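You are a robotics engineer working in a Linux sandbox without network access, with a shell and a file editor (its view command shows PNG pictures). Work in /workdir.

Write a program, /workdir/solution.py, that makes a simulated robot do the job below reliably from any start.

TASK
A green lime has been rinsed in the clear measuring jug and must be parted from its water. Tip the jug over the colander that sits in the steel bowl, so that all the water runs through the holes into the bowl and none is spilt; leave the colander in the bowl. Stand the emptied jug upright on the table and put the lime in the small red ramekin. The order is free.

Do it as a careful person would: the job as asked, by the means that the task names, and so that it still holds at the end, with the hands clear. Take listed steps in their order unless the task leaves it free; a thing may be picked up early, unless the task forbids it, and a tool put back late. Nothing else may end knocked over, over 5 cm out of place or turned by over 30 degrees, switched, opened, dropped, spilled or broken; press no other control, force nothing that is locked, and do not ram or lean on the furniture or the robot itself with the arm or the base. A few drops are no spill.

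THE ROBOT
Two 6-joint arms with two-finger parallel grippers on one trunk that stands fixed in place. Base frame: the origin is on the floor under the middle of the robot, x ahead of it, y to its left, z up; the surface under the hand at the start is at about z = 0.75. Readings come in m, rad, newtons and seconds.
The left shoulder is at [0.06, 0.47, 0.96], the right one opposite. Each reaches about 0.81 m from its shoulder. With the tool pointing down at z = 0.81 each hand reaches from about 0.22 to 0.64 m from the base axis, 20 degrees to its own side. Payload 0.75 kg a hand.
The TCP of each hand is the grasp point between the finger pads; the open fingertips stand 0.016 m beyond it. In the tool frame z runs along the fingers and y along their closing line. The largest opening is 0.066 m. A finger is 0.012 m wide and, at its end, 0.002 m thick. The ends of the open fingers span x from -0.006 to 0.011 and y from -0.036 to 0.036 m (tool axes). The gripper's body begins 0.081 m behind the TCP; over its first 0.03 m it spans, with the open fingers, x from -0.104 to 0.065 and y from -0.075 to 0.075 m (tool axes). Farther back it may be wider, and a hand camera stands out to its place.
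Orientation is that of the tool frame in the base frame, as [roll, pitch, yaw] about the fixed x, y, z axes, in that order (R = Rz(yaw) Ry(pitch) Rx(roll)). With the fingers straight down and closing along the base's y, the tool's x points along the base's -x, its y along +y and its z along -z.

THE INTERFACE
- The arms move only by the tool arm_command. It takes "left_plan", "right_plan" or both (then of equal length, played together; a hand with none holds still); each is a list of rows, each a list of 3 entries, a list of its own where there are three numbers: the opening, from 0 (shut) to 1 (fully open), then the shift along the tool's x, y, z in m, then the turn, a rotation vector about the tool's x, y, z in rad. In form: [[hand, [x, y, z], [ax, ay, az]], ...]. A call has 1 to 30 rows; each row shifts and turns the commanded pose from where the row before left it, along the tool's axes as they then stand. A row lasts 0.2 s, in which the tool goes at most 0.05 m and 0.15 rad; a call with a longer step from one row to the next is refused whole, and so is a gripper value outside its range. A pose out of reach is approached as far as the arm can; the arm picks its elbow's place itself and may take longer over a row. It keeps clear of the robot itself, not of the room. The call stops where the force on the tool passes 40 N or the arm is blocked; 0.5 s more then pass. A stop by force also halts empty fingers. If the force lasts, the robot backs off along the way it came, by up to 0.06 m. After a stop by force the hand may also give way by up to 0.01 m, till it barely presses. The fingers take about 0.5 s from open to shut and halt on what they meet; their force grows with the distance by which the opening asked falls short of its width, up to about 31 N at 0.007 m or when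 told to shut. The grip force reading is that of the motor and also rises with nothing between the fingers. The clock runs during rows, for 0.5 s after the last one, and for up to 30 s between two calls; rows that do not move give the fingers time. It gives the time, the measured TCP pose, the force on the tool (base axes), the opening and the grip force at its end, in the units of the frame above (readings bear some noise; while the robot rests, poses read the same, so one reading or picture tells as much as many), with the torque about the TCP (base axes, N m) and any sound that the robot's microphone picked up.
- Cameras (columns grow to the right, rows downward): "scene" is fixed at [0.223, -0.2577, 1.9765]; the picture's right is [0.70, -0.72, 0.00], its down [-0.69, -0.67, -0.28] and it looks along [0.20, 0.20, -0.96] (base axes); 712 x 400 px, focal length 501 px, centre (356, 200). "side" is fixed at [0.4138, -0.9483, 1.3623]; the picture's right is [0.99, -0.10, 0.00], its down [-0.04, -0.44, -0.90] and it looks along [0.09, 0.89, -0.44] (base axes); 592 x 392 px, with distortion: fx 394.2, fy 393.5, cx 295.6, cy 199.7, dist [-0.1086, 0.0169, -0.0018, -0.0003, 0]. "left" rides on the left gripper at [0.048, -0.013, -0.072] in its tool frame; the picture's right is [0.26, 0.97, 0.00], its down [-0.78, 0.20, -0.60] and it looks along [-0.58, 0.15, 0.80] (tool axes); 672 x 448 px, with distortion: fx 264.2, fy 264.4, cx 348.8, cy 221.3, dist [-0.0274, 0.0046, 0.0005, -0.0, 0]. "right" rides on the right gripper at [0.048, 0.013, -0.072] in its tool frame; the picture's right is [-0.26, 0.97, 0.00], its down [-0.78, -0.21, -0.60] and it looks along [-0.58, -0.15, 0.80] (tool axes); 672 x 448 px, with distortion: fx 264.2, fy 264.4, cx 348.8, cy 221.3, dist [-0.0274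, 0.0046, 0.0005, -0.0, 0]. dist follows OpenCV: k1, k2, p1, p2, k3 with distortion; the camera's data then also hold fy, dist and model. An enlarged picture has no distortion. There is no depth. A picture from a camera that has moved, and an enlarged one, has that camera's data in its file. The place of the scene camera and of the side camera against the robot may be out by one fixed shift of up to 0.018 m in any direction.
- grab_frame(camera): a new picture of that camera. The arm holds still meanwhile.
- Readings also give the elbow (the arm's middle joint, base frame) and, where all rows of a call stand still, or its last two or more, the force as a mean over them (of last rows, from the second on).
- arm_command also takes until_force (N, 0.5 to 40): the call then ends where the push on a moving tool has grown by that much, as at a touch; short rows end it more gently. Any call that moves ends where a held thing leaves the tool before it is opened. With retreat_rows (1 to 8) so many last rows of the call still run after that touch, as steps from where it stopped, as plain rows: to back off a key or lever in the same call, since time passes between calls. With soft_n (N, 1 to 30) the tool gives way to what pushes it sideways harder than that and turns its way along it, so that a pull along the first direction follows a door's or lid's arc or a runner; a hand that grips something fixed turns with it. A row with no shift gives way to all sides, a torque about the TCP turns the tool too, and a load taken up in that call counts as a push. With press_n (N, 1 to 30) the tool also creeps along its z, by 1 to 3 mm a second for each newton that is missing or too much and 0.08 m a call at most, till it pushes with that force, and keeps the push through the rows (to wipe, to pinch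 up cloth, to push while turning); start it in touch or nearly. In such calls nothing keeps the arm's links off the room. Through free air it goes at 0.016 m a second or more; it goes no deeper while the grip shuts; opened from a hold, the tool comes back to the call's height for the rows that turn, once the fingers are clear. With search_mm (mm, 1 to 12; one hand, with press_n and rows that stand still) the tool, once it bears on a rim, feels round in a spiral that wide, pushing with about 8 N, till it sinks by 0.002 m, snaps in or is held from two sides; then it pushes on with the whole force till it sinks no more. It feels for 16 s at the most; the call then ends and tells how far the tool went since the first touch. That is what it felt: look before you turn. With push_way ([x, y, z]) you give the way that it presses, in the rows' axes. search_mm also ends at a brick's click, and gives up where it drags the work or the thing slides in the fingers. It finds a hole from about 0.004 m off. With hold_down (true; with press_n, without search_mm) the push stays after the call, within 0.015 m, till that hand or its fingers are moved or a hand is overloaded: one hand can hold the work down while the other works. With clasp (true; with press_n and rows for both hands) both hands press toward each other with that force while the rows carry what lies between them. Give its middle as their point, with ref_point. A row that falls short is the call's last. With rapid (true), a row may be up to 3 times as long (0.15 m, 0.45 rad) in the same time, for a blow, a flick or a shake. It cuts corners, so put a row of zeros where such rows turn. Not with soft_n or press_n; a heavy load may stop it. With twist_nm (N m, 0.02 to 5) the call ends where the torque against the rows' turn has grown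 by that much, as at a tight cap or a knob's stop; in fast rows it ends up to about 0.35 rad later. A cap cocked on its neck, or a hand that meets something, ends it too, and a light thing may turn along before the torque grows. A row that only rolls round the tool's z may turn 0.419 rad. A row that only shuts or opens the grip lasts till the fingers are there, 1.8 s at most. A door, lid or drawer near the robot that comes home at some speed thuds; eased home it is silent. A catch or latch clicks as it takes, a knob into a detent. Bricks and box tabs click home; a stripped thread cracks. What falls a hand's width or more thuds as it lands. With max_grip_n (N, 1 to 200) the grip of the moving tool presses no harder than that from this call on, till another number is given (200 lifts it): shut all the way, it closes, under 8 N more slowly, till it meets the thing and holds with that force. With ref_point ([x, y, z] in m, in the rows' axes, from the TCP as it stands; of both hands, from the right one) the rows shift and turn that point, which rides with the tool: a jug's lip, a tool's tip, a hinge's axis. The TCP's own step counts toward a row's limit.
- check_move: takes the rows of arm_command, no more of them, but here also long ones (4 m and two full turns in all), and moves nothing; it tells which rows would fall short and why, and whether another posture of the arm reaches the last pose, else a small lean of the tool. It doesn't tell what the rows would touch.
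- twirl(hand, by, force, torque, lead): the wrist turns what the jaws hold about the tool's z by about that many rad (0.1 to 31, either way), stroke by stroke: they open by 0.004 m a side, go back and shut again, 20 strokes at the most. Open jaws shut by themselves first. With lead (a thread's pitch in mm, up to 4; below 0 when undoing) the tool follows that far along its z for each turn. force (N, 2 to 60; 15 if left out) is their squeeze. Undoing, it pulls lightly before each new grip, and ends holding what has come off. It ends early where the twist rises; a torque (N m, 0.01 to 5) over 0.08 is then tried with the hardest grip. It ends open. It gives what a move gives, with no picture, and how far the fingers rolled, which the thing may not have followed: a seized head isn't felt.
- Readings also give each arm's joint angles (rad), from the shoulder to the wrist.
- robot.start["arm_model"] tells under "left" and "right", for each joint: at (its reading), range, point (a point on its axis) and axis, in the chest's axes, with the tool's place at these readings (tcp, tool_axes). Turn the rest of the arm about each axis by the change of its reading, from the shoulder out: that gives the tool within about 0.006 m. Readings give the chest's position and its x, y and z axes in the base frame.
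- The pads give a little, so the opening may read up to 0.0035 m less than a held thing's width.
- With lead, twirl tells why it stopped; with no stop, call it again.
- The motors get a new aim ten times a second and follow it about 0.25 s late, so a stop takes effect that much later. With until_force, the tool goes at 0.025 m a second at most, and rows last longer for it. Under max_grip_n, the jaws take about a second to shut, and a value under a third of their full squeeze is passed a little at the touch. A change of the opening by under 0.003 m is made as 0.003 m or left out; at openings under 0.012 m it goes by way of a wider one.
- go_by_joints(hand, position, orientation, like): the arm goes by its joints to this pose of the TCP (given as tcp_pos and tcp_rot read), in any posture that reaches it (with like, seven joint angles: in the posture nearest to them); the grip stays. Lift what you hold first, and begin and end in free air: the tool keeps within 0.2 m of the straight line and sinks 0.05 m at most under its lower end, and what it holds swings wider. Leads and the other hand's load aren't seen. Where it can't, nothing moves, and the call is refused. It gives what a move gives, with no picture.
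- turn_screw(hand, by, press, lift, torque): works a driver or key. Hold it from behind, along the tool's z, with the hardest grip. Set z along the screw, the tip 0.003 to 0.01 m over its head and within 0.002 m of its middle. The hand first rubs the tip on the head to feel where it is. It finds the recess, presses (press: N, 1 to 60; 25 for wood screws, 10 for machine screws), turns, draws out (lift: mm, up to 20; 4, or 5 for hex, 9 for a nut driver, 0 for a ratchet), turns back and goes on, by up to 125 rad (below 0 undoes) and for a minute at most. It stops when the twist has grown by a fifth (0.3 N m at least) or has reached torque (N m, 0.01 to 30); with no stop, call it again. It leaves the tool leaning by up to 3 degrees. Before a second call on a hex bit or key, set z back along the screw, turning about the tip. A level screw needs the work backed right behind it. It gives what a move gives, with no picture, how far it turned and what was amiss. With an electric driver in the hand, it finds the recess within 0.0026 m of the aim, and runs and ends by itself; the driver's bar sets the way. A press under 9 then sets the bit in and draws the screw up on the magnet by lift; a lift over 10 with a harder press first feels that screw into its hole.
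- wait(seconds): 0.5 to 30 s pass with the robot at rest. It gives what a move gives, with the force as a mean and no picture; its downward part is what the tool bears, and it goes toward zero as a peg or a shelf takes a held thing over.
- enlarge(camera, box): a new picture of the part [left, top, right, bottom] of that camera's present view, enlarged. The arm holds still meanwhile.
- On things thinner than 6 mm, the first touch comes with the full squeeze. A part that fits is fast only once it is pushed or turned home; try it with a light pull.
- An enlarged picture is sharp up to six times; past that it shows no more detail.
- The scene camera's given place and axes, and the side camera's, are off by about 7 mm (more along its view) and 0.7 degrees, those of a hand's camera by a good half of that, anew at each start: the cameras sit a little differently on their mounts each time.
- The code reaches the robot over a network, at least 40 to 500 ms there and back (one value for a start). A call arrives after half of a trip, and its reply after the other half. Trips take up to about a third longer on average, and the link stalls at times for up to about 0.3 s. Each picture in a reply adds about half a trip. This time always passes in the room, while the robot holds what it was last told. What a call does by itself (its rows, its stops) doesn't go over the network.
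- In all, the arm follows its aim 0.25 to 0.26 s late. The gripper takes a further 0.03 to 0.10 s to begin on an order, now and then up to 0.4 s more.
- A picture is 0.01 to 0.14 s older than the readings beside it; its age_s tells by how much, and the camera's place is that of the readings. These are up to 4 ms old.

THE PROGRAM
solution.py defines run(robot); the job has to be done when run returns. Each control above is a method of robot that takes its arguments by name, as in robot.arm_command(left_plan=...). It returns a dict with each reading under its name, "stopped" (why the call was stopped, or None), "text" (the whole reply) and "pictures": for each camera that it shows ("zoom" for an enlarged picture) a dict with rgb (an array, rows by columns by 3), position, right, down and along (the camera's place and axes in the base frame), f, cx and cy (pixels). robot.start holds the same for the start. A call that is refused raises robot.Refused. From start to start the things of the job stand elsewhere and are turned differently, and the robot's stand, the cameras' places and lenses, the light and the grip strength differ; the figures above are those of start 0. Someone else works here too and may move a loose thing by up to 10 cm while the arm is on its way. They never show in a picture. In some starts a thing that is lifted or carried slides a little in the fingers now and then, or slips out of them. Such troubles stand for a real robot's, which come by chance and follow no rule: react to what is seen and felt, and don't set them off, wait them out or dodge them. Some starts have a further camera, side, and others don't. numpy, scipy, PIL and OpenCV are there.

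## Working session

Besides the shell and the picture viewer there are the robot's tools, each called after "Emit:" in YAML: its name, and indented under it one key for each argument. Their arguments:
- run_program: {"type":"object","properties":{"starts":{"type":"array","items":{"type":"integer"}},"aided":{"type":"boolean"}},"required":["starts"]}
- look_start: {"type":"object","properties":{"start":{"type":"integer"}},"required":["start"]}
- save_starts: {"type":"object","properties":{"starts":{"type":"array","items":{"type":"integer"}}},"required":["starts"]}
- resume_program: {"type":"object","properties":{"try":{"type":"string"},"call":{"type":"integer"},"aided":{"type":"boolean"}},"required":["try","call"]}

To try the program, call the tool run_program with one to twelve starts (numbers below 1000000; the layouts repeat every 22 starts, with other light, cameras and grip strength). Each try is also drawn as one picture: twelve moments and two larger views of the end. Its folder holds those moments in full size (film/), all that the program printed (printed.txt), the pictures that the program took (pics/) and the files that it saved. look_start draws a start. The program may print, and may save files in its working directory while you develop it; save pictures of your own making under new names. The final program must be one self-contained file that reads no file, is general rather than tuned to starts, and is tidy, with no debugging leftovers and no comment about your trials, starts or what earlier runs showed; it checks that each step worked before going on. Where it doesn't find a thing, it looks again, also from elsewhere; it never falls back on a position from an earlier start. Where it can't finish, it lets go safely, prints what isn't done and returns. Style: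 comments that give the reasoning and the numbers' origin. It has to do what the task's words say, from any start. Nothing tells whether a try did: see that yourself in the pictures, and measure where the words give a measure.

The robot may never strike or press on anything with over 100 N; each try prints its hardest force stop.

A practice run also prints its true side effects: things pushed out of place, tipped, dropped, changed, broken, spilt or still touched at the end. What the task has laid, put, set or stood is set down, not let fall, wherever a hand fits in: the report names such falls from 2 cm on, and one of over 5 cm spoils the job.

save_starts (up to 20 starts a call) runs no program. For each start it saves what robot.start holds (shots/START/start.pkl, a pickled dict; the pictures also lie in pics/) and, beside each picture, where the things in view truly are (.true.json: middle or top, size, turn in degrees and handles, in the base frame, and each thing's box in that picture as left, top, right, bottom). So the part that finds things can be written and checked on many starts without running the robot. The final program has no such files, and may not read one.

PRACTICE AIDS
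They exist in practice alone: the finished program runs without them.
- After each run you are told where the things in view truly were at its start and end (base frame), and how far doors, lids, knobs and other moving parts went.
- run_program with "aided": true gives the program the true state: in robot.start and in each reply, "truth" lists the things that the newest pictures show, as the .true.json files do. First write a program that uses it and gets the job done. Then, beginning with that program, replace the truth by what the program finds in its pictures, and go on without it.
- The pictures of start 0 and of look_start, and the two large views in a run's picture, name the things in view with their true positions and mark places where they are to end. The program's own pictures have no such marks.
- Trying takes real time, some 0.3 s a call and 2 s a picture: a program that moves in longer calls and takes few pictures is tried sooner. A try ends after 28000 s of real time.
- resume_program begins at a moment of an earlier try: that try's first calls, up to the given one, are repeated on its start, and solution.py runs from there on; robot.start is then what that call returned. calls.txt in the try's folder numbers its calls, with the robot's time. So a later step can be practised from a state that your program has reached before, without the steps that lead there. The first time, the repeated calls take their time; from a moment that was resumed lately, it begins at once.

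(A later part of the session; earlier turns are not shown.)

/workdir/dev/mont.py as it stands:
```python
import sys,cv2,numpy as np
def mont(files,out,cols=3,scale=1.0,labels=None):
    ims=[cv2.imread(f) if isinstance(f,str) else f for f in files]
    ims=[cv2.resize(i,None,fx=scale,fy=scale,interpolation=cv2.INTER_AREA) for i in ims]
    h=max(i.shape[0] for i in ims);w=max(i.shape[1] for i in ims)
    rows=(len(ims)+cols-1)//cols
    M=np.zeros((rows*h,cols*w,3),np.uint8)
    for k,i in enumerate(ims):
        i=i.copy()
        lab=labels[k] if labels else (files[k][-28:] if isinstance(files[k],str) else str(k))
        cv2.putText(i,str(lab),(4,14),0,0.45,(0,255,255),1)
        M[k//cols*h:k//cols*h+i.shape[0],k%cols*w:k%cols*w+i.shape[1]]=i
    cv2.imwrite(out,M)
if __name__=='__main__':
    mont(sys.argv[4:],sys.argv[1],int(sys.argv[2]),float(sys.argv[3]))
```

View /workdir/dev/m1.png

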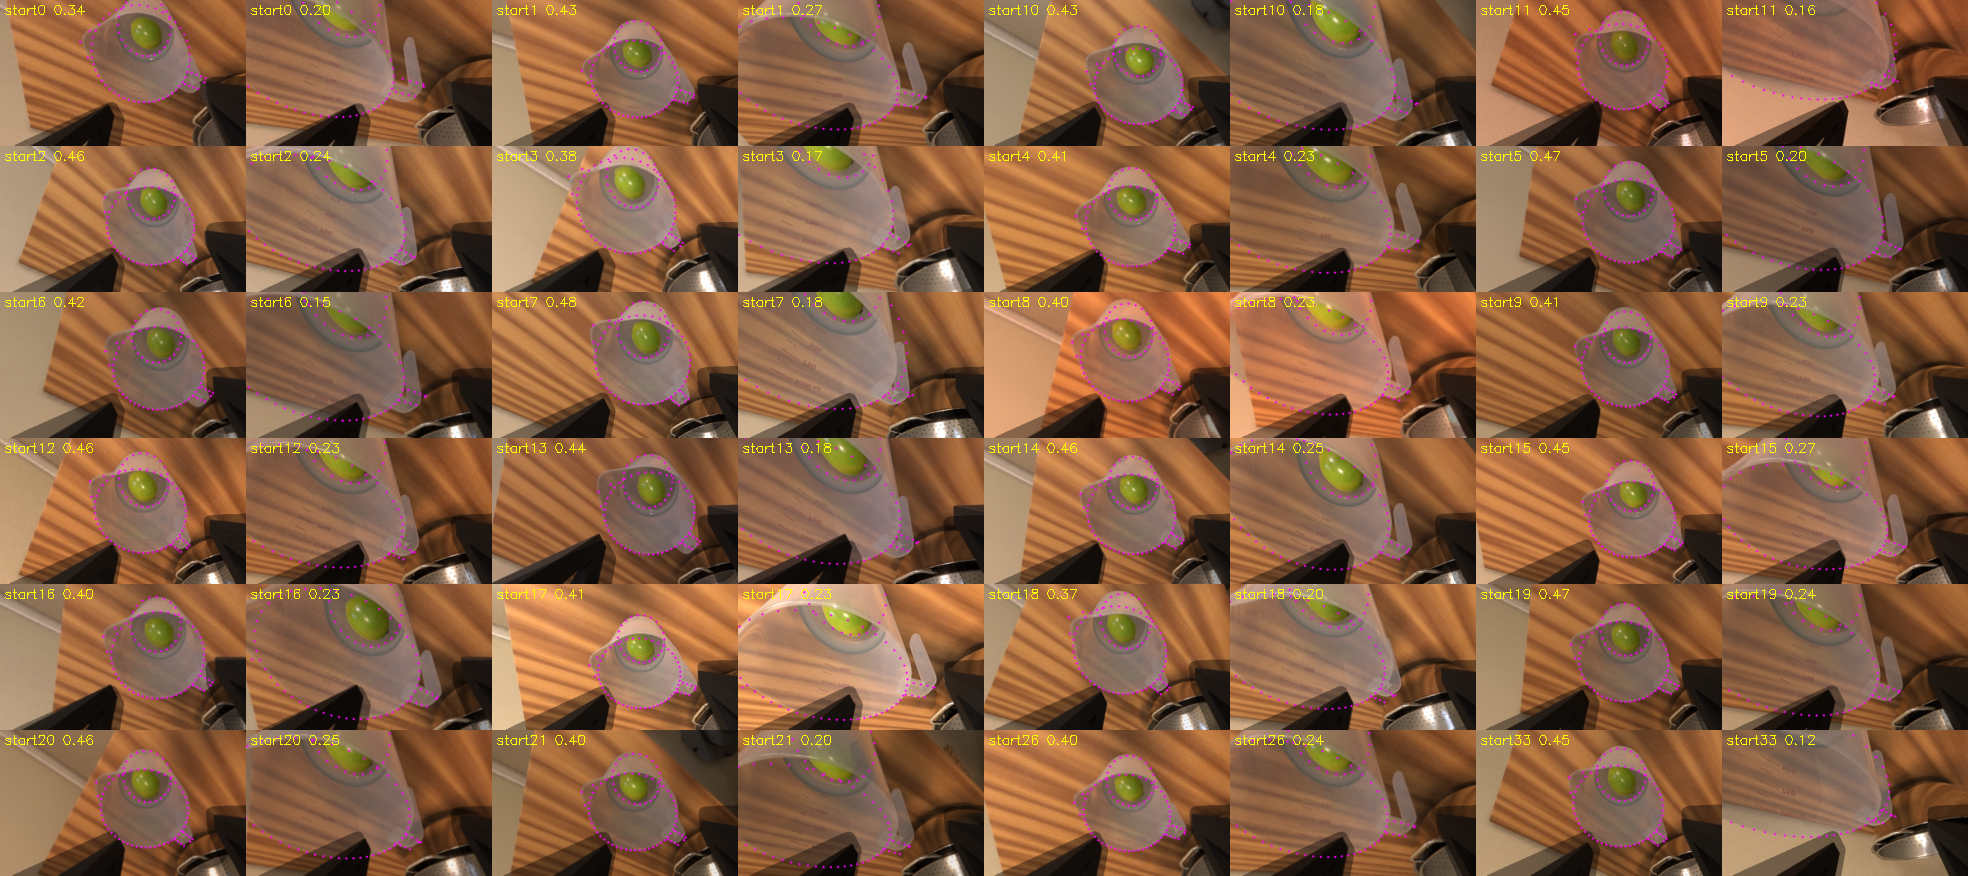

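```bash
cd /workdir; ls; ls dev; cat dev/core.py
```

```text
dev
pics
runs
shots
solution.py
start0
a1.py
common.py
core.py
devhead.py
e1.py
e2.py
e3.py
kin.py
lib.py
m1.png
m2.png
mont.py
show.py
t1.py
t2.py
t3.py
t4.py
t5.py
t6.py
t7.py
t8.py
t9.py
table.py
v1.py
v2.py
v3.py
vision.py
vt.py
import numpy as np, cv2
from scipy.spatial.transform import Rotation as Rot
X,Y,Z=np.eye(3)
TABLE=0.75; JUG_TOP=0.895; COL_TOP=0.887; COL_FLOOR=0.786
def rot(axis,angle):
    return Rot.from_rotvec(np.asarray(axis,float)*angle).as_matrix()
def rotvec(R): return Rot.from_matrix(R).as_rotvec()
def unit(v): return v/np.linalg.norm(v)
def flat(v): return np.array([v[0],v[1],0.0])
def heading(v): return np.arctan2(v[1],v[0])
def wrap(a): return (a+np.pi)%(2*np.pi)-np.pi
STRAIGHT=np.array([[0,0,1],[0,1,0],[-1,0,0.]])
def aim(head,pitch,roll=0.0):
    return Rot.from_euler('ZYX',[head,pitch,roll]).as_matrix()@STRAIGHT
class Stopped(Exception): pass
class Arm:
    LEAD=np.radians([0,0.95,0.5,0,0,0])
    def __init__(self,robot,side,model=None):
        self.robot,self.side=robot,side
        start=robot.start if robot else model
        self.shoulder=np.array([0.06,0.47 if side=='left' else -0.47,0.96])
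        self.upper,self.fore,self.hand=0.3058,0.30,0.1997
        self.reply=start
        self.sent=self.pose(); self.goal=self.pose()
        self.opening=float(np.clip(start[side+'_grip_width']/0.066,0,1))
        self.drift=np.zeros(6); self.sense=np.zeros(6)
    def pose(self):
        return np.array(self.reply[self.side+'_tcp_pos']),Rot.from_euler('xyz',self.reply[self.side+'_tcp_rot']).as_matrix()
    def width(self): return self.reply[self.side+'_grip_width']
    def stretch(self,p,R):
        return np.linalg.norm(p-self.hand*R[...,2]-self.shoulder,axis=-1)
    def joints(self,p,R):
        w=p-self.hand*R[...,2]-self.shoulder
        d=np.minimum(np.linalg.norm(w,axis=-1),self.upper+self.fore-1e-4)
        rise=np.arctan2(w[...,2],np.hypot(w[...,0],w[...,1]))
        up=rise+np.arccos((self.upper**2+d*d-self.fore**2)/(2*self.upper*d))
        fore=rise-np.arccos((self.fore**2+d*d-self.upper**2)/(2*self.fore*d))
        waist=np.arctan2(w[...,1],w[...,0])
        F=Rot.from_euler('ZY',np.stack([waist,-fore],-1)).as_matrix()
        M=np.swapaxes(F,-1,-2)@R@STRAIGHT.T
        return np.stack([waist,-up,up-fore,np.arctan2(M[...,1,0],-M[...,2,0]),np.arccos(np.clip(M[...,0,0],-1,1)),np.arctan2(M[...,0,1],M[...,0,2])],-1)
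    def place(self,q):
        U=Rot.from_euler('ZY',[q[0],q[1]]).as_matrix(); F=Rot.from_euler('ZY',[q[0],q[1]+q[2]]).as_matrix()
        R=F@Rot.from_euler('XYX',q[3:]).as_matrix()@STRAIGHT
        return self.shoulder+self.upper*U[:,0]+self.fore*F[:,0]+self.hand*R[:,2],R
    @staticmethod
    def between(a,b,step,turn):
        rv=rotvec(a[1].T@b[1])
        n=int(max(1,np.ceil(np.linalg.norm(b[0]-a[0])/step),np.ceil(np.linalg.norm(rv)/turn)))
        return [(a[0]+(b[0]-a[0])*k/n,a[1]@rot(rv,k/n)) for k in range(1,n+1)]
    def send(self,poses,**options):
        q_before=self.joints(*(self.pose() if len(poses)<=2 else self.goal)); rows=[]; sent=self.sent
        for p,R in poses:
            q=self.joints(p,R)
            step=(q-q_before)[1:3]; q_before=q; moves=abs(step)>0.002
            if moves.any(): self.sense[1:3]=np.sign(np.where(moves,step,step[::-1]))
            p,R=self.place(q+self.sense*self.LEAD)
            p,R=p+self.drift[:3],rot(self.drift[3:],1)@R
            w=p-self.hand*R[:,2]-self.shoulder
            p=p-unit(w)*max(0,np.linalg.norm(w)-0.603)
            for nxt in self.between(sent,(p,R),0.048,0.145):
                rows.append(([self.opening,(sent[1].T@(nxt[0]-sent[0])).tolist(),rotvec(sent[1].T@nxt[1]).tolist()],nxt)); sent=nxt
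        for k in range(0,len(rows),30):
            part=rows[k:k+30]
            self.reply=self.robot.arm_command(**{self.side+'_plan':[r[0] for r in part]},**options)
            self.sent=part[-1][1]
            for l in self.reply['text'].split('\n'):
                if not l.startswith(('t:','left_','right_','chest','left joints','right joints','stops so')): print('   TEXT',l)
            if self.reply['stopped']:
                self.sent=self.pose(); return False
        return True
    def follow(self,way,step=0.03,turn=0.12,learn=True,**options):
        poses=[];at=self.goal
        for w in way: poses+=self.between(at,w,step,turn); at=w
        poses.append(at)
        for attempt in range(8):
            if self.send(poses,**options): break
            p,R=self.pose()
            k=int(np.argmin([np.linalg.norm(a-p)+0.1*np.linalg.norm(rotvec(b@R.T)) for a,b in poses]))
            poses=poses[min(k+1,len(poses)-1):]; self.goal=p,R
        else: raise Stopped()
        self.goal=at
        e=self.error()
        if learn: self.drift=np.clip(self.drift+0.8*e,-np.repeat([0.025,0.08],3),np.repeat([0.025,0.08],3))
        r=self.reply;h=self.side
        print(f"t={r['t']} {h[0]} p={self.pose()[0]} e={np.round(e[:3]*1000,1)} {np.round(np.degrees(e[3:]),1)} drift={np.round(self.drift[:3]*1000)} D={self.stretch(*at):.3f} s={self.sense[1:3]} |F|={np.linalg.norm(r[h+'_ft_force']):.0f} Fz={r[h+'_ft_force'][2]} w={self.width()} q={np.round(self.joints(*self.pose())[3:],2)}")
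    def error(self):
        p,R=self.pose(); return np.r_[self.goal[0]-p,rotvec(self.goal[1]@R.T)]
    def go(self,p,R=None,**k): self.follow([(np.array(p,float),self.goal[1] if R is None else R)],**k)
    def swing(self,p,R,**k):
        a,b=self.joints(*self.goal),self.joints(np.array(p,float),R)
        knots=[a,b]
        if a[2]<1.0 and b[2]>a[2]+0.02 and b[1]<a[1]:
            bent=a+(b-a)*min(1,(1.05-a[2])/(b[2]-a[2]))
            high=(a+bent)/2; high[1:3]=bent[1]-0.03,a[2]
            knots=[a,high,bent,b]
        way=[]
        for a,b in zip(knots,knots[1:]):
            n=int(np.ceil(np.abs(b-a).max()/0.1)); way+=[self.place(a+(b-a)*i/n) for i in range(1,n+1)]
        self.follow(way,step=k.pop('step',0.045),turn=0.14,**k)
    def settle(self,tol=0.002,tries=4):
        for _ in range(tries):
            if np.linalg.norm(self.error()[:3])<tol: break
            self.follow([self.goal])
    def grip(self,opening,n=2,**options):
        self.opening=opening
        self.reply=self.robot.arm_command(**{self.side+'_plan':[[opening,[0,0,0],[0,0,0]]]*n},**options)
        print('grip',opening,self.width(),self.reply[self.side+'_grip_force'],self.reply['stopped'])
def box(x,y,z,n=3):
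    g=np.stack(np.meshgrid(*[np.linspace(*a,n) for a in (x,y,z)]),-1).reshape(-1,3); return g
def ring(r,z,n=24):
    a=np.arange(n)*2*np.pi/n; return np.stack([r*np.cos(a),r*np.sin(a),np.full(n,z)],-1)
def hand_body(side):
    s=-1 if side=='left' else 1
    return np.vstack([box((-0.03,0.03),(-0.075,0.075),(-0.115,-0.081)),box((0.04,0.066),(s*0.003,s*0.029),(-0.1,-0.07),2),
      box((-0.104,-0.06),(-0.022,0.022),(-0.135,-0.095),2),box((-0.03,0.03),(-0.028,0.028),(-0.17,-0.13),2),ring(0.04,-0.2,8)])
JUG_POINTS=np.vstack([ring(0.06,0),ring(0.051,-0.145),[[0.072,0,0],[-0.102,0,-0.015],[-0.102,0,-0.11]]])
LIP=np.array([0.072,0,0])
def pinch(phi,beta,depth=0.033):
    """tool pose in the jug frame (x spout, z up)"""
    R=aim(np.pi/2+phi,beta)
    return 0.057*R[:,1]-depth*Z,R


TILTS=np.radians([0,15,30,45,55,62,69,76,83,90,97,105,112,120])
LEEWAY=np.array([9,9,9,0.12,0.075,0.06,0.055,0.05,0.05,0.045,0.045,0.045,0.045,0.045])
SKEW=np.radians(25)
def pour_path(arm,jug,grasp,bowl,sigma,easy=0.57,leeway=LEEWAY):
    u=unit(flat(bowl-arm.shoulder)); s=rot(Z,-sigma)@u
    gp,gR=grasp
    pts=np.vstack([JUG_POINTS,gp+hand_body(arm.side)@gR.T])-LIP
    yaw0=heading(jug[1][:,0]); dyaw=wrap(heading(s)-SKEW-yaw0)
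    lip0=flat(jug[0]+jug[1]@LIP); centre=flat(bowl)
    f=np.minimum(TILTS/TILTS[3],1)
    Q=Rot.from_rotvec(np.outer(yaw0+f*dyaw,Z)).as_matrix()@Rot.from_rotvec(np.outer(TILTS,rot(Z,SKEW)@Y)).as_matrix()
    lip=lip0+np.outer(f,centre-0.03*s-lip0)+np.outer(COL_TOP+0.025-(Q[:,2]@pts.T).min(1),Z)
    p,R=lip+Q@(gp-LIP),Q@gR
    w=p-arm.hand*R[:,:,2]-arm.shoulder
    out=np.hypot(w[:,0],w[:,1])
    pull=np.maximum(out-np.sqrt(easy**2-w[:,2]**2),0)
    off=(lip-centre-(pull/out)[:,None]*w)*[1,1,0]
    off*=np.minimum(1,leeway/np.linalg.norm(off,axis=1))[:,None]
    p=p+(centre+off-lip)*[1,1,0]
    return p,R,lip[:,2],off
def plan_pour(arm,jug,bowl):
    best=None
    for phi in (40,48,56,64):
        for beta in (45,50,55,60,65,75):
            g=pinch(*np.radians([phi,beta]))
            for sig in (80,95,110,125):
                p,R,lz,off=pour_path(arm,jug,g,bowl,np.radians(sig))
                p=np.vstack([jug[0]+jug[1]@g[0],p]);R=np.vstack([(jug[1]@g[1])[None],R]);q=arm.joints(p,R)
                D=arm.stretch(p,R).max()
                cost=2*max(D-0.57,0)+0.4*np.linalg.norm(off[5:],axis=1).mean()+0.5*(lz[-4]-0.912)+0.1*max(0,0.45-q[:,4].min())+0.2*max(0,np.abs(q[:,3]).max()-2.7)+0.2*max(0,q[:,4].max()-1.9)+0.0004*abs(65-beta)+0.0001*abs(phi-45)
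                if best is None or cost<best[0]: best=(cost,g,np.radians(sig),(phi,beta,sig,D))
    print('pour plan',best[0],best[3]); return best[1],best[2]
INSIDE=np.array([[0,0.782],[0.056,0.782],[0.082,0.807],[0.096,0.826],[0.105,0.85],[0.109,0.887],[0.150,0.887],[0.152,0.87],[0.1521,0.75],[2,0.75]])
def room(P,bowl):
    r=np.hypot(P[...,0]-bowl[0],P[...,1]-bowl[1]); z=P[...,2]; d=np.full(r.shape,9.0)
    for a,b in zip(INSIDE[:-1],INSIDE[1:]):
        v=b-a; t=np.clip(((r-a[0])*v[0]+(z-a[1])*v[1])/(v@v),0,1)
        d=np.minimum(d,np.hypot(r-a[0]-t*v[0],z-a[1]-t*v[1]))
    return np.where(z<np.interp(r,INSIDE[:,0],INSIDE[:,1]),-d,d)
def fingers(gap):
    return np.array([[0.002+a*w,b*(gap/2+t),z] for z,w,t in((0.016,0.006,0.002),(-0.01,0.012,0.014),(-0.05,0.022,0.03)) for a in(-1,1) for b in(-1,1)])
def postures(arm,target,leans):
    head=heading(target-arm.shoulder)
    lean=np.array([[0,0,0]]+[[l*np.cos(a),l*np.sin(a),0] for l in np.radians(leans) for a in head+np.arange(16)*np.pi/8])
    rolls=np.radians(np.arange(-165,166,15))
    R=Rot.from_rotvec(lean).as_matrix()[:,None]@np.array([aim(head-r,np.pi/2) for r in rolls])[None]
    return R.reshape(-1,3,3)
def way_up(arm,p,R,rise):
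    up=Z-R[...,1]*R[...,2,1,None]
    p=p+rise*up/np.linalg.norm(up,axis=-1,keepdims=True)
    w=p-arm.hand*R[...,2]-arm.shoulder
    out=np.hypot(w[...,0],w[...,1])
    return p-(np.maximum(out-np.sqrt(0.598**2-w[...,2]**2),0)/out)[...,None]*w*[1,1,0]
def plan_hand(arm,target,bowl,gap,axis=None,lean_cost=0.01):
    R=postures(arm,target,(7,14,21,28,35,42))
    p=target-0.005*R[:,:,2]
    q=arm.joints(p,R);D=arm.stretch(p,R)
    ok=(D<0.596)&(q[:,1]<-0.18)&(q[:,4]>0.35)&(q[:,4]<2.0)&(np.abs(q[:,5])<2.85)&(np.abs(q[:,3])<2.0)
    R,p,q,D=R[ok],p[ok],q[ok],D[ok]
    body=hand_body(arm.side)@R.transpose(0,2,1); tips=fingers(gap)@R.transpose(0,2,1)
    cb=np.full(len(R),9.0);cf=cb.copy()
    for rise in (0,0.025,0.05,0.08):
        at=way_up(arm,p,R,rise)[:,None]
        B=at+body
        cb=np.minimum(cb,np.minimum(room(B,bowl),np.minimum(B[...,2]-0.82,np.hypot(np.maximum(B[...,0]-0.18,0),np.maximum(B[...,2]-0.84,0)))).min(1))
        cf=np.minimum(cf,room(at+tips,bowl).min(1))
    lean=np.arccos(np.clip(-R[:,2,2],-1,1))
    span=np.zeros(len(R)) if axis is None else np.hypot(0.047,0.0357*(R[:,:,1]@axis))-0.047
    cost=np.maximum(0.02-cb,0)+2*np.maximum(0.006-cb,0)+1.5*np.maximum(0.005-cf,0)+2*span+0.2*np.maximum(D-0.56,0)+lean_cost*lean+0.001*np.abs(q[:,5])
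    k=np.argmin(cost)
    print('hand plan cost %.4f body %.3f fingers %.3f span %.3f D %.3f lean %.0f roll %.0f'%(cost[k],cb[k],cf[k],span[k],D[k],np.degrees(lean[k]),np.degrees(q[k,5])))
    return p[k],R[k]
```

```bash
cd /workdir; cat dev/a1.py; cat dev/devhead.py
```

```text
import pickle
CAM={'left':(np.array([0.048,-0.013,-0.072]),np.array([[0.26,0.97,0],[-0.78,0.2,-0.6],[-0.58,0.15,0.8]])),
     'right':(np.array([0.048,0.013,-0.072]),np.array([[-0.26,0.97,0],[-0.78,-0.21,-0.6],[-0.58,-0.15,0.8]]))}
class Dev:
    def __init__(s,robot): s.robot=robot; s.k=0; s.T={t['name']:t for t in robot.start['truth']}; s.scene=robot.start['pictures'].get('scene')
    def keep(s,tag,r,key,arm=None):
        c=dict(r['pictures'][key]); s.T.update({t['name']:t for t in r.get('truth',[])})
        d=dict(c); d['png']=cv2.imencode('.png',d.pop('rgb')[:,:,::-1])[1]; d['truth']=dict(s.T); d['seen']=[t['name'] for t in r.get('truth',[])]
        if arm:
            d['tcp']=arm.pose(); d['width']=arm.width(); n='lime' if arm.side=='left' else 'measuring jug'
            print('INHAND',tag,np.round(1000*(s.at(n)-arm.pose()[0])@arm.pose()[1]),arm.width())
        pickle.dump(d,open(f'd_{s.k:02d}_{tag}.pkl','wb')); s.k+=1
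        print('PIC',tag,{n[:7]:(t['centre'],t['yaw'],t['tilt']) for n,t in s.T.items() if n in d['seen'] and n in('lime','measuring jug','colander','ramekin')})
        return c
    def hand(s,tag,arm): return s.keep(tag,s.robot.grab_frame(camera=arm.side),arm.side,arm)
    def whole(s,tag):
        s.scene=s.keep(tag,s.robot.grab_frame(camera='scene'),'scene')
    def zoom(s,tag,P,size):
        c=s.scene; d=P-c['position']; z=d@c['along']; u=c['cx']+c['f']*(d@c['right'])/z; v=c['cy']+c['f']*(d@c['down'])/z; w=size*c['f']/z/2
        H,W=c['rgb'].shape[:2]
        return s.keep(tag,s.robot.enlarge(camera='scene',box=[int(max(0,u-w*W/H)),int(max(0,v-w)),int(min(W,u+w*W/H)),int(min(H,v+w))]),'zoom')
    def at(s,n): return np.array(s.T[n]['centre'])
    def jug(s):
        t=s.T['measuring jug']; a=np.radians(t['yaw']); J=flat(t['centre'])-0.015*rot(Z,a)@X+JUG_TOP*Z
        return J,rot(Z,a+np.pi)
def look_pose(arm,target,R,dist,up=0.36,side=-0.1):
    o,A=CAM[arm.side]
    ray=unit(A[2]-up*A[1]+(side if arm.side=='right' else -side)*A[0])
    return target-R@(o+dist*ray),R
def park(arm):
    s=1 if arm.side=='left' else -1
    arm.swing(np.array([0.29,s*0.52,1.12]),aim(s*0.2,np.pi/2),learn=False)
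def run(robot):
    np.set_printoptions(precision=4,suppress=True,linewidth=200)
    L,Rr=Arm(robot,'left'),Arm(robot,'right'); D=Dev(robot)
    L.opening=Rr.opening=1.0
    park(L);park(Rr)
    D.whole('scene'); jug=D.jug(); bowl=D.at('steel mixing bowl')
    D.zoom('zjug',jug[0]-0.06*Z,0.3); D.zoom('zbowl',bowl+0.06*Z,0.38); D.zoom('zram',D.at('ramekin'),0.25)
    A=Rr
    for attempt in range(3):
        g,sig=plan_pour(A,jug,bowl)
        G=(jug[0]+jug[1]@g[0],jug[1]@g[1])
        A.swing(*look_pose(A,jug[0],aim(heading(G[1][:,2]),np.radians(80)),0.21,0.3)); D.hand('jug1',A)
        old=jug; jug=D.jug()
        if np.linalg.norm(old[0]-jug[0])>0.01: print('MOVED'); continue
        A.go(G[0]+0.075*Z,G[1]); A.settle(0.003); D.hand('jug2',A)
        old=jug; jug=D.jug()
        if np.linalg.norm(old[0]-jug[0])>0.01: print('MOVED'); continue
        break
    A.go(*G,step=0.02); A.settle(0.003); D.hand('jug3',A)
    A.grip(0.0,4); D.hand('jug3b',A)
    A.go(G[0]+0.03*Z,step=0.015); D.hand('jug4',A)
    p,R,lz,off=pour_path(A,jug,g,bowl,sig)
    A.go(G[0]+(p[0][2]-G[0][2])*Z); D.hand('jug5',A); D.zoom('zbowl2',bowl+0.06*Z,0.5); bowl=D.at('steel mixing bowl')
    p,R,lz,off=pour_path(A,jug,g,bowl,sig); way=list(zip(p,R))
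    A.follow(way[:4],step=0.025,turn=0.08); D.hand('pour45',A); D.zoom('zpour45',bowl+0.06*Z,0.5)
    A.follow(way[4:9],step=0.02,turn=0.045)
    A.follow(way[9:],step=0.02,turn=0.04); robot.wait(seconds=2); D.hand('pour120',A); D.zoom('zpour120',bowl+0.06*Z,0.5)
    A.follow(way[::-1][1:-2],step=0.03,turn=0.1); A.swing(*way[0],step=0.035); D.hand('back',A)
    A.go(G[0]+0.045*Z,G[1],step=0.025); A.go(G[0]+0.035*Z)
    for dz in np.arange(0.028,-0.03,-0.006):
        A.go(G[0]+dz*Z,learn=False)
        if A.error()[2]<-0.005: break
    D.hand('down',A); A.goal=A.pose()[0]-0.002*Z,G[1]
    A.grip(0.4,2); A.grip(1.0,2); A.go(A.goal[0]+0.08*Z); D.hand('released',A)
    A.go(G[0]+0.16*Z); park(A)
    D.whole('scene2'); D.zoom('zlime',bowl+0.03*Z,0.34); D.zoom('zjug2',jug[0]-0.06*Z,0.3)
    A=L
    lime=D.at('lime'); bowl=D.at('steel mixing bowl')
    h=heading(bowl-A.shoulder)
    for pitch in (90,80,70,60):
        P=look_pose(A,flat(bowl)+0.84*Z,aim(h,np.radians(pitch)),0.28,0.2)
        if A.stretch(*P)<0.56: break
    A.swing(*P); D.hand('col1',A)
    lime=D.at('lime'); t=D.T['lime']; ax=rot(Z,np.radians(t['yaw']))@X
    print('LIME r',np.linalg.norm(flat(lime-bowl)),'axis vs radial',np.degrees(wrap(heading(ax)-heading(lime-bowl))))
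    p,R=plan_hand(A,lime,bowl,0.066,ax)
    A.swing(way_up(A,p,R,0.09),R); A.settle(); D.hand('lime1',A)
    A.go(way_up(A,p,R,0.045),R); A.settle(); D.hand('lime2',A)
    A.go(p,R,step=0.015); A.settle(); D.hand('lime3',A)
    A.grip(0.0,2,max_grip_n=15)
    A.follow([(way_up(A,p,R,r),R) for r in(0.025,0.05,0.08,0.13)],step=0.02); D.hand('lime5',A)
    ram=D.at('ramekin'); gap=A.width()+0.008; tgt=flat(ram)+max(0.788,0.807-((0.075-gap)/2-0.002)/0.45)*Z
    p,R=plan_hand(A,tgt,bowl,0.056,None,0.04)
    P=look_pose(A,tgt,R,0.24,0.4,0.5)
    A.swing(*P); D.hand('ram1',A)
    ram=D.at('ramekin'); gap=A.width()+0.008; tgt=flat(ram)+max(0.788,0.807-((0.075-gap)/2-0.002)/0.45)*Z
    p,R=plan_hand(A,tgt,bowl,0.056,None,0.04)
    A.go(way_up(A,p,R,0.12),R); A.settle(); D.hand('ram2',A)
    A.go(way_up(A,p,R,0.05),R); A.settle(); D.hand('ram3',A)
    A.go(p,R,step=0.015); D.hand('ram4',A)
    A.grip(min(1,gap/0.066),3)
    A.follow([(way_up(A,p,R,r),R) for r in(0.025,0.05,0.08,0.13)],step=0.02); D.hand('ram6',A)
    A.go(A.goal[0]+0.08*Z-0.03*unit(flat(A.goal[0]-A.shoulder)));park(A); D.zoom('zend',ram,0.25)
import builtins as _b
def print(*a,**k):
    with open('log.txt','a') as f: _b.print(*a,file=f)
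```

```bash
cd /workdir; cat dev/vision.py; cat dev/vt.py; cat dev/show.py; cat dev/common.py
```

```text
class View:
    """One picture as a pinhole camera, with colour features that shade does not change."""

    def __init__(self, picture, hidden=()):
        rgb, self.f = picture["rgb"], picture["f"]
        self.middle = np.array([picture["cx"], picture["cy"]])
        self.origin = np.array(picture["position"], float)
        self.axes = np.array([picture[k] for k in ("right", "down", "along")], float)
        if picture.get("dist") is not None:
            lens = np.array([[self.f, 0, picture["cx"]], [0, picture["fy"], picture["cy"]], [0, 0, 1]])
            rgb = cv2.undistort(rgb, lens, np.array(picture["dist"], float))
        self.rgb = rgb
        r, g, b = np.log(rgb.astype(np.float32) + 10).transpose(2, 0, 1)
        self.features = {"grey": b - r, "green": g - 0.7 * r - 0.3 * b, "light": g}
        self.clear = np.ones(rgb.shape[:2], np.float32)
        for points in hidden:
            hull = cv2.convexHull(self.pixel(points).astype(np.int32))
            cv2.fillConvexPoly(self.clear, hull, 0)
            cv2.polylines(self.clear, [hull], True, 0, 16)

    def pixel(self, points):
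        local = (points - self.origin) @ self.axes.T
        return self.middle + self.f * local[..., :2] / np.maximum(local[..., 2:], 0.005)

    def sample(self, image, points):
        uv = self.pixel(points).astype(np.float32)
        return cv2.remap(image, uv, None, cv2.INTER_LINEAR)

    def match(self, outline, guess, reach, coarse, fine, allowed=None):
        guess, reach = np.array(guess, float), np.array(reach, float)
        lever = np.array([1, 1, 1, outline.lever if hasattr(outline,'lever') else 0.08])[:len(guess)]
        def grid(span, step):
            ticks = [np.arange(-n, n + 1) * step / arm for n, arm in zip(np.ceil(span * lever / step - 1e-6), lever)]
            return np.stack(np.meshgrid(*ticks), -1).reshape(-1, len(guess))
        step, poses = coarse, guess + grid(reach, coarse)
        if allowed:
            poses = poses[allowed(poses)]
        for keep in (6, 3, 1, 1, 1, 1, 1):
            scores = self.score(outline, poses, 1.2 * step)
            if step <= fine:
                break
            best = []
            for _ in range(keep):
                best.append(poses[np.argmax(scores)])
                scores[np.abs((poses - best[-1]) * lever).max(1) < 2.5 * step] = -9
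            poses = (np.array(best)[:, None] + grid((reach > 0) * step / lever, step / 2)).reshape(-1, len(guess))
            step /= 2
        return poses[np.argmax(scores)], scores.max()

    def score(self, outline, poses, width):
        distance = (poses[:, :3].mean(0) - self.origin) @ self.axes[2]
        blur = max(0.5 * width * self.f / max(distance, 0.05), 0.7)
        images, scores = {}, []
        for batch in np.array_split(poses, len(poses) // 4000 + 1):
            votes = []
            for points, outward, feature, contrast in outline(batch, self.origin):
                if feature not in images:
                    images[feature] = cv2.GaussianBlur(self.features[feature], (0, 0), blur)
                inner, outer = points - width * outward, points + width * outward
                step = self.sample(images[feature], inner) - self.sample(images[feature], outer)
                seen = np.minimum(self.sample(self.clear, inner), self.sample(self.clear, outer)) > 0.99
                votes.append(np.tanh((abs(step) if feature == "light" else step) / contrast) * seen)
            scores.append(np.hstack(votes).mean(1))
        return np.concatenate(scores)


def circle(n):
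    a = np.arange(n) * 2 * np.pi / n
    return np.stack([np.cos(a), np.sin(a), np.zeros(n)], -1)


def turned(vectors, yaw):
    c, s = np.cos(yaw)[:, None], np.sin(yaw)[:, None]
    x, y, z = np.moveaxis(vectors, -1, 0)
    return np.stack(np.broadcast_arrays(c * x - s * y, s * x + c * y, z), -1)


def bowl_outline(poses, eye):
    yield poses[:, None] + 0.13 * circle(60), circle(60), "grey", 0.3


def ramekin_outline(poses, eye):
    for feature, contrast in (("green", 0.2), ("grey", 0.4)):
        yield poses[:, None] + 0.0415 * circle(32), circle(32), feature, contrast


def lime_outline(poses, eye):
    yaw = poses[:, 3] if poses.shape[1] > 3 else np.zeros(len(poses))
    axes = np.array([0.028, 0.0235, 0.0235]) if poses.shape[1] > 3 else np.full(3, 0.025)
    sight = turned((eye - poses[:, :3])[:, None], -yaw) / axes
    far = np.linalg.norm(sight, axis=-1, keepdims=True)
    sight /= far
    u = np.cross(sight, [0.6, 0.8, 0]); u /= np.linalg.norm(u, axis=-1, keepdims=True)
    around = circle(42)[:, :1] * u + circle(42)[:, 1:2] * np.cross(sight, u)
    edge = poses[:, None, :3] + turned((sight / far + np.sqrt(1 - far ** -2) * around) * axes, yaw)
    outward = turned(around, yaw)
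    yield edge, outward, "green", 0.3
    yield edge[:, ::3], outward[:, ::3], "light", 0.5
lime_outline.lever=0.008

JUG_MARKS = np.array([[-r, s * 0.01, -0.012, 0, s, 0] for r in (0.07, 0.078, 0.086, 0.094) for s in (-1, 1)] + [[-0.1015, 0, -0.02, -1, 0, 0]] * 2
                 + [[0.0715, 0, 0, 1, 0, 0]] * 2 + [[0.063, s * 0.015, 0, 0.8, s * 0.6, 0] for s in (-1, 1)])
def jug_outline(poses, eye):
    centre, out = poses[:, None, :3], circle(48)
    near = ((out - 0.069 * Z) * (eye - centre - 0.06 * out)).sum(-1, keepdims=True) > 0
    yield centre + 0.06 * out, np.where(near, -out, out), "grey", 0.2
    yield centre + 0.05 * out[::2] - 0.145 * Z, out[::2] * near[:, ::2], "grey", 0.2
    if poses.shape[1] > 3:
        yield centre + turned(JUG_MARKS[:, :3], poses[:, 3]), turned(JUG_MARKS[:, 3:], poses[:, 3]), "grey", 0.2

def full_jug_outline(poses, eye):
    yield from jug_outline(poses, eye)
    yield poses[:, None] + 0.05 * circle(16) - 0.122 * Z, circle(16), "grey", 0.2
    yield poses[:, None] + 0.025 * circle(16) - 0.118 * Z, circle(16), "green", 0.2
from common import *
from mont import mont
import os,time
exec(open('core.py').read()); exec(open('vision.py').read())
np.set_printoptions(precision=1,suppress=True,linewidth=200)
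RUNS=[r for r in sorted(os.listdir('../runs')) if r>='007' and glob.glob(f'../runs/{r}/d_*')]
def get(run,tag):
    f=sorted(glob.glob(f'../runs/{run}/d_??_{tag}.pkl'))
    if not f: return None
    d=pickle.load(open(f[0],'rb')); d['rgb']=cv2.imdecode(d['png'],1)[:,:,::-1].copy(); return d
def draw(v,shape,pose,im=None,col=(255,0,255)):
    if im is None: im=(v.rgb[:,:,::-1]*(0.6+0.4*v.clear[...,None])).astype(np.uint8).copy()
    P=np.hstack([p[0] for p in shape(np.array([pose]),v.origin)])
    for u in v.pixel(P[0]): cv2.circle(im,(int(round(u[0]*16)),int(round(u[1]*16))),24,col,-1,cv2.LINE_AA,4)
    return im
def tj(d):
    t=d['truth']['measuring jug'];a=np.radians(t['yaw']);return np.r_[flat(t['centre'])-0.015*rot(Z,a)@X+JUG_TOP*Z,wrap(a+np.pi)]
def hid(d):
    p,R=d['tcp'];w=d['width']
    return [p+np.array([[0.002+a*x,s*(w/2+t*b),z] for z,x,t in((0.016,0.006,0.003),(-0.02,0.014,0.03),(-0.055,0.022,0.05)) for a in(-1,1) for b in(0,1)])@R.T for s in(-1,1)]
import sys; from common import *; from mont import mont
# show.py runs tags cols scale
P=[d for r in sys.argv[1].split(',') for d in dpics(r,sys.argv[2].split(','))]
mont([d['rgb'][:,:,::-1] for d in P],'/workdir/dev/m1.png',int(sys.argv[3]),float(sys.argv[4]),[d['run']+' '+d['tag'] for d in P])
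import json,pickle,glob,sys,cv2,numpy as np
def load(s):
    d=pickle.load(open(f'/workdir/shots/{s}/start.pkl','rb'))
    T={};B={}
    for f in glob.glob(f'/workdir/shots/{s}/pics/*.true.json'):
        cam=f.split('000_')[1].split('.')[0];B[cam]={}
        for t in json.load(open(f))['things']:
            T[t['name']]=t
            if 'box' in t: B[cam][t['name']]=t['box']
    return d,T,B
def loadpic(f):
    c=json.load(open(f.replace('.png','.json')))
    for k in('position','right','down','along','dist'):
        if k in c: c[k]=np.array(c[k],float)
    c['rgb']=cv2.imread(f)[:,:,::-1].copy(); return c
def project(c,P):
    d=np.atleast_2d(P)-c['position']; z=d@c['along']; x=d@c['right']/z; y=d@c['down']/z
    if 'dist' in c:
        k1,k2,p1,p2,k3=c['dist']; r2=x*x+y*y; g=1+k1*r2+k2*r2**2+k3*r2**3
        x,y=x*g+2*p1*x*y+p2*(r2+2*x*x), y*g+p1*(r2+2*y*y)+2*p2*x*y
    return np.stack([c['cx']+c['f']*x,c['cy']+c.get('fy',c['f'])*y],-1)
def dpics(run,tag=None):
    out=[]
    for f in sorted(glob.glob(f'/workdir/runs/{run}*/d_*.pkl')):
        t=f.split('/')[-1][5:-4]
        if tag is None or t in ([tag] if isinstance(tag,str) else tag):
            d=pickle.load(open(f,'rb')); d['rgb']=cv2.imdecode(d['png'],1)[:,:,::-1].copy(); d['tag']=t; d['run']=f.split('/')[-2]; d['file']=f; out.append(d)
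    return out
```

```bash
cd /workdir/dev; ls ../runs; cat v3.py; python3 show.py 009_start12,009_start15,009_start19 col1,lime1,lime2,lime3,lime5,ram1,ram2,ram3,ram4 6 0.48
```

```text
003_start0
004_start0
005_start0
006_start0
007_start0
008_start1
008_start10
008_start11
008_start2
008_start3
008_start4
008_start5
008_start6
008_start7
008_start8
008_start9
009_start12
009_start13
009_start14
009_start15
009_start16
009_start17
009_start18
009_start19
009_start20
009_start21
009_start26
009_start33
exec(open('vt.py').read())
ims=[];lab=[]
for run in RUNS:
    out=[]
    for tag in('jug1','jug2','jug3'):
        d=get(run,tag);v=View(d,hid(d));t=time.time();g=tj(d)
        if tag=='jug1':
            j,sj=v.match(jug_outline,g[:3]+[0.02,-0.02,0],[0.05,0.05,0.012],0.006,0.003)
            j,sj=v.match(jug_outline,np.r_[j,g[3]],[0.003,0.003,0.003,0.3],0.003,0.0015)
        else: j,sj=v.match(jug_outline,np.r_[j[:3],j[3]],[0.015,0.015,0.012,0],0.003,0.0015)
        out.append('%s %.2f %.0f'%(1000*(j-g)[:3],sj,np.degrees(wrap(j[3]-g[3]))))
        if tag!='jug3': ims.append(draw(v,jug_outline,j)[:260,60:500]);lab.append(run[4:]+' %.2f'%sj)
    print(run,*out,sep=' | ')
mont(ims,'m1.png',8,0.56,lab)
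```

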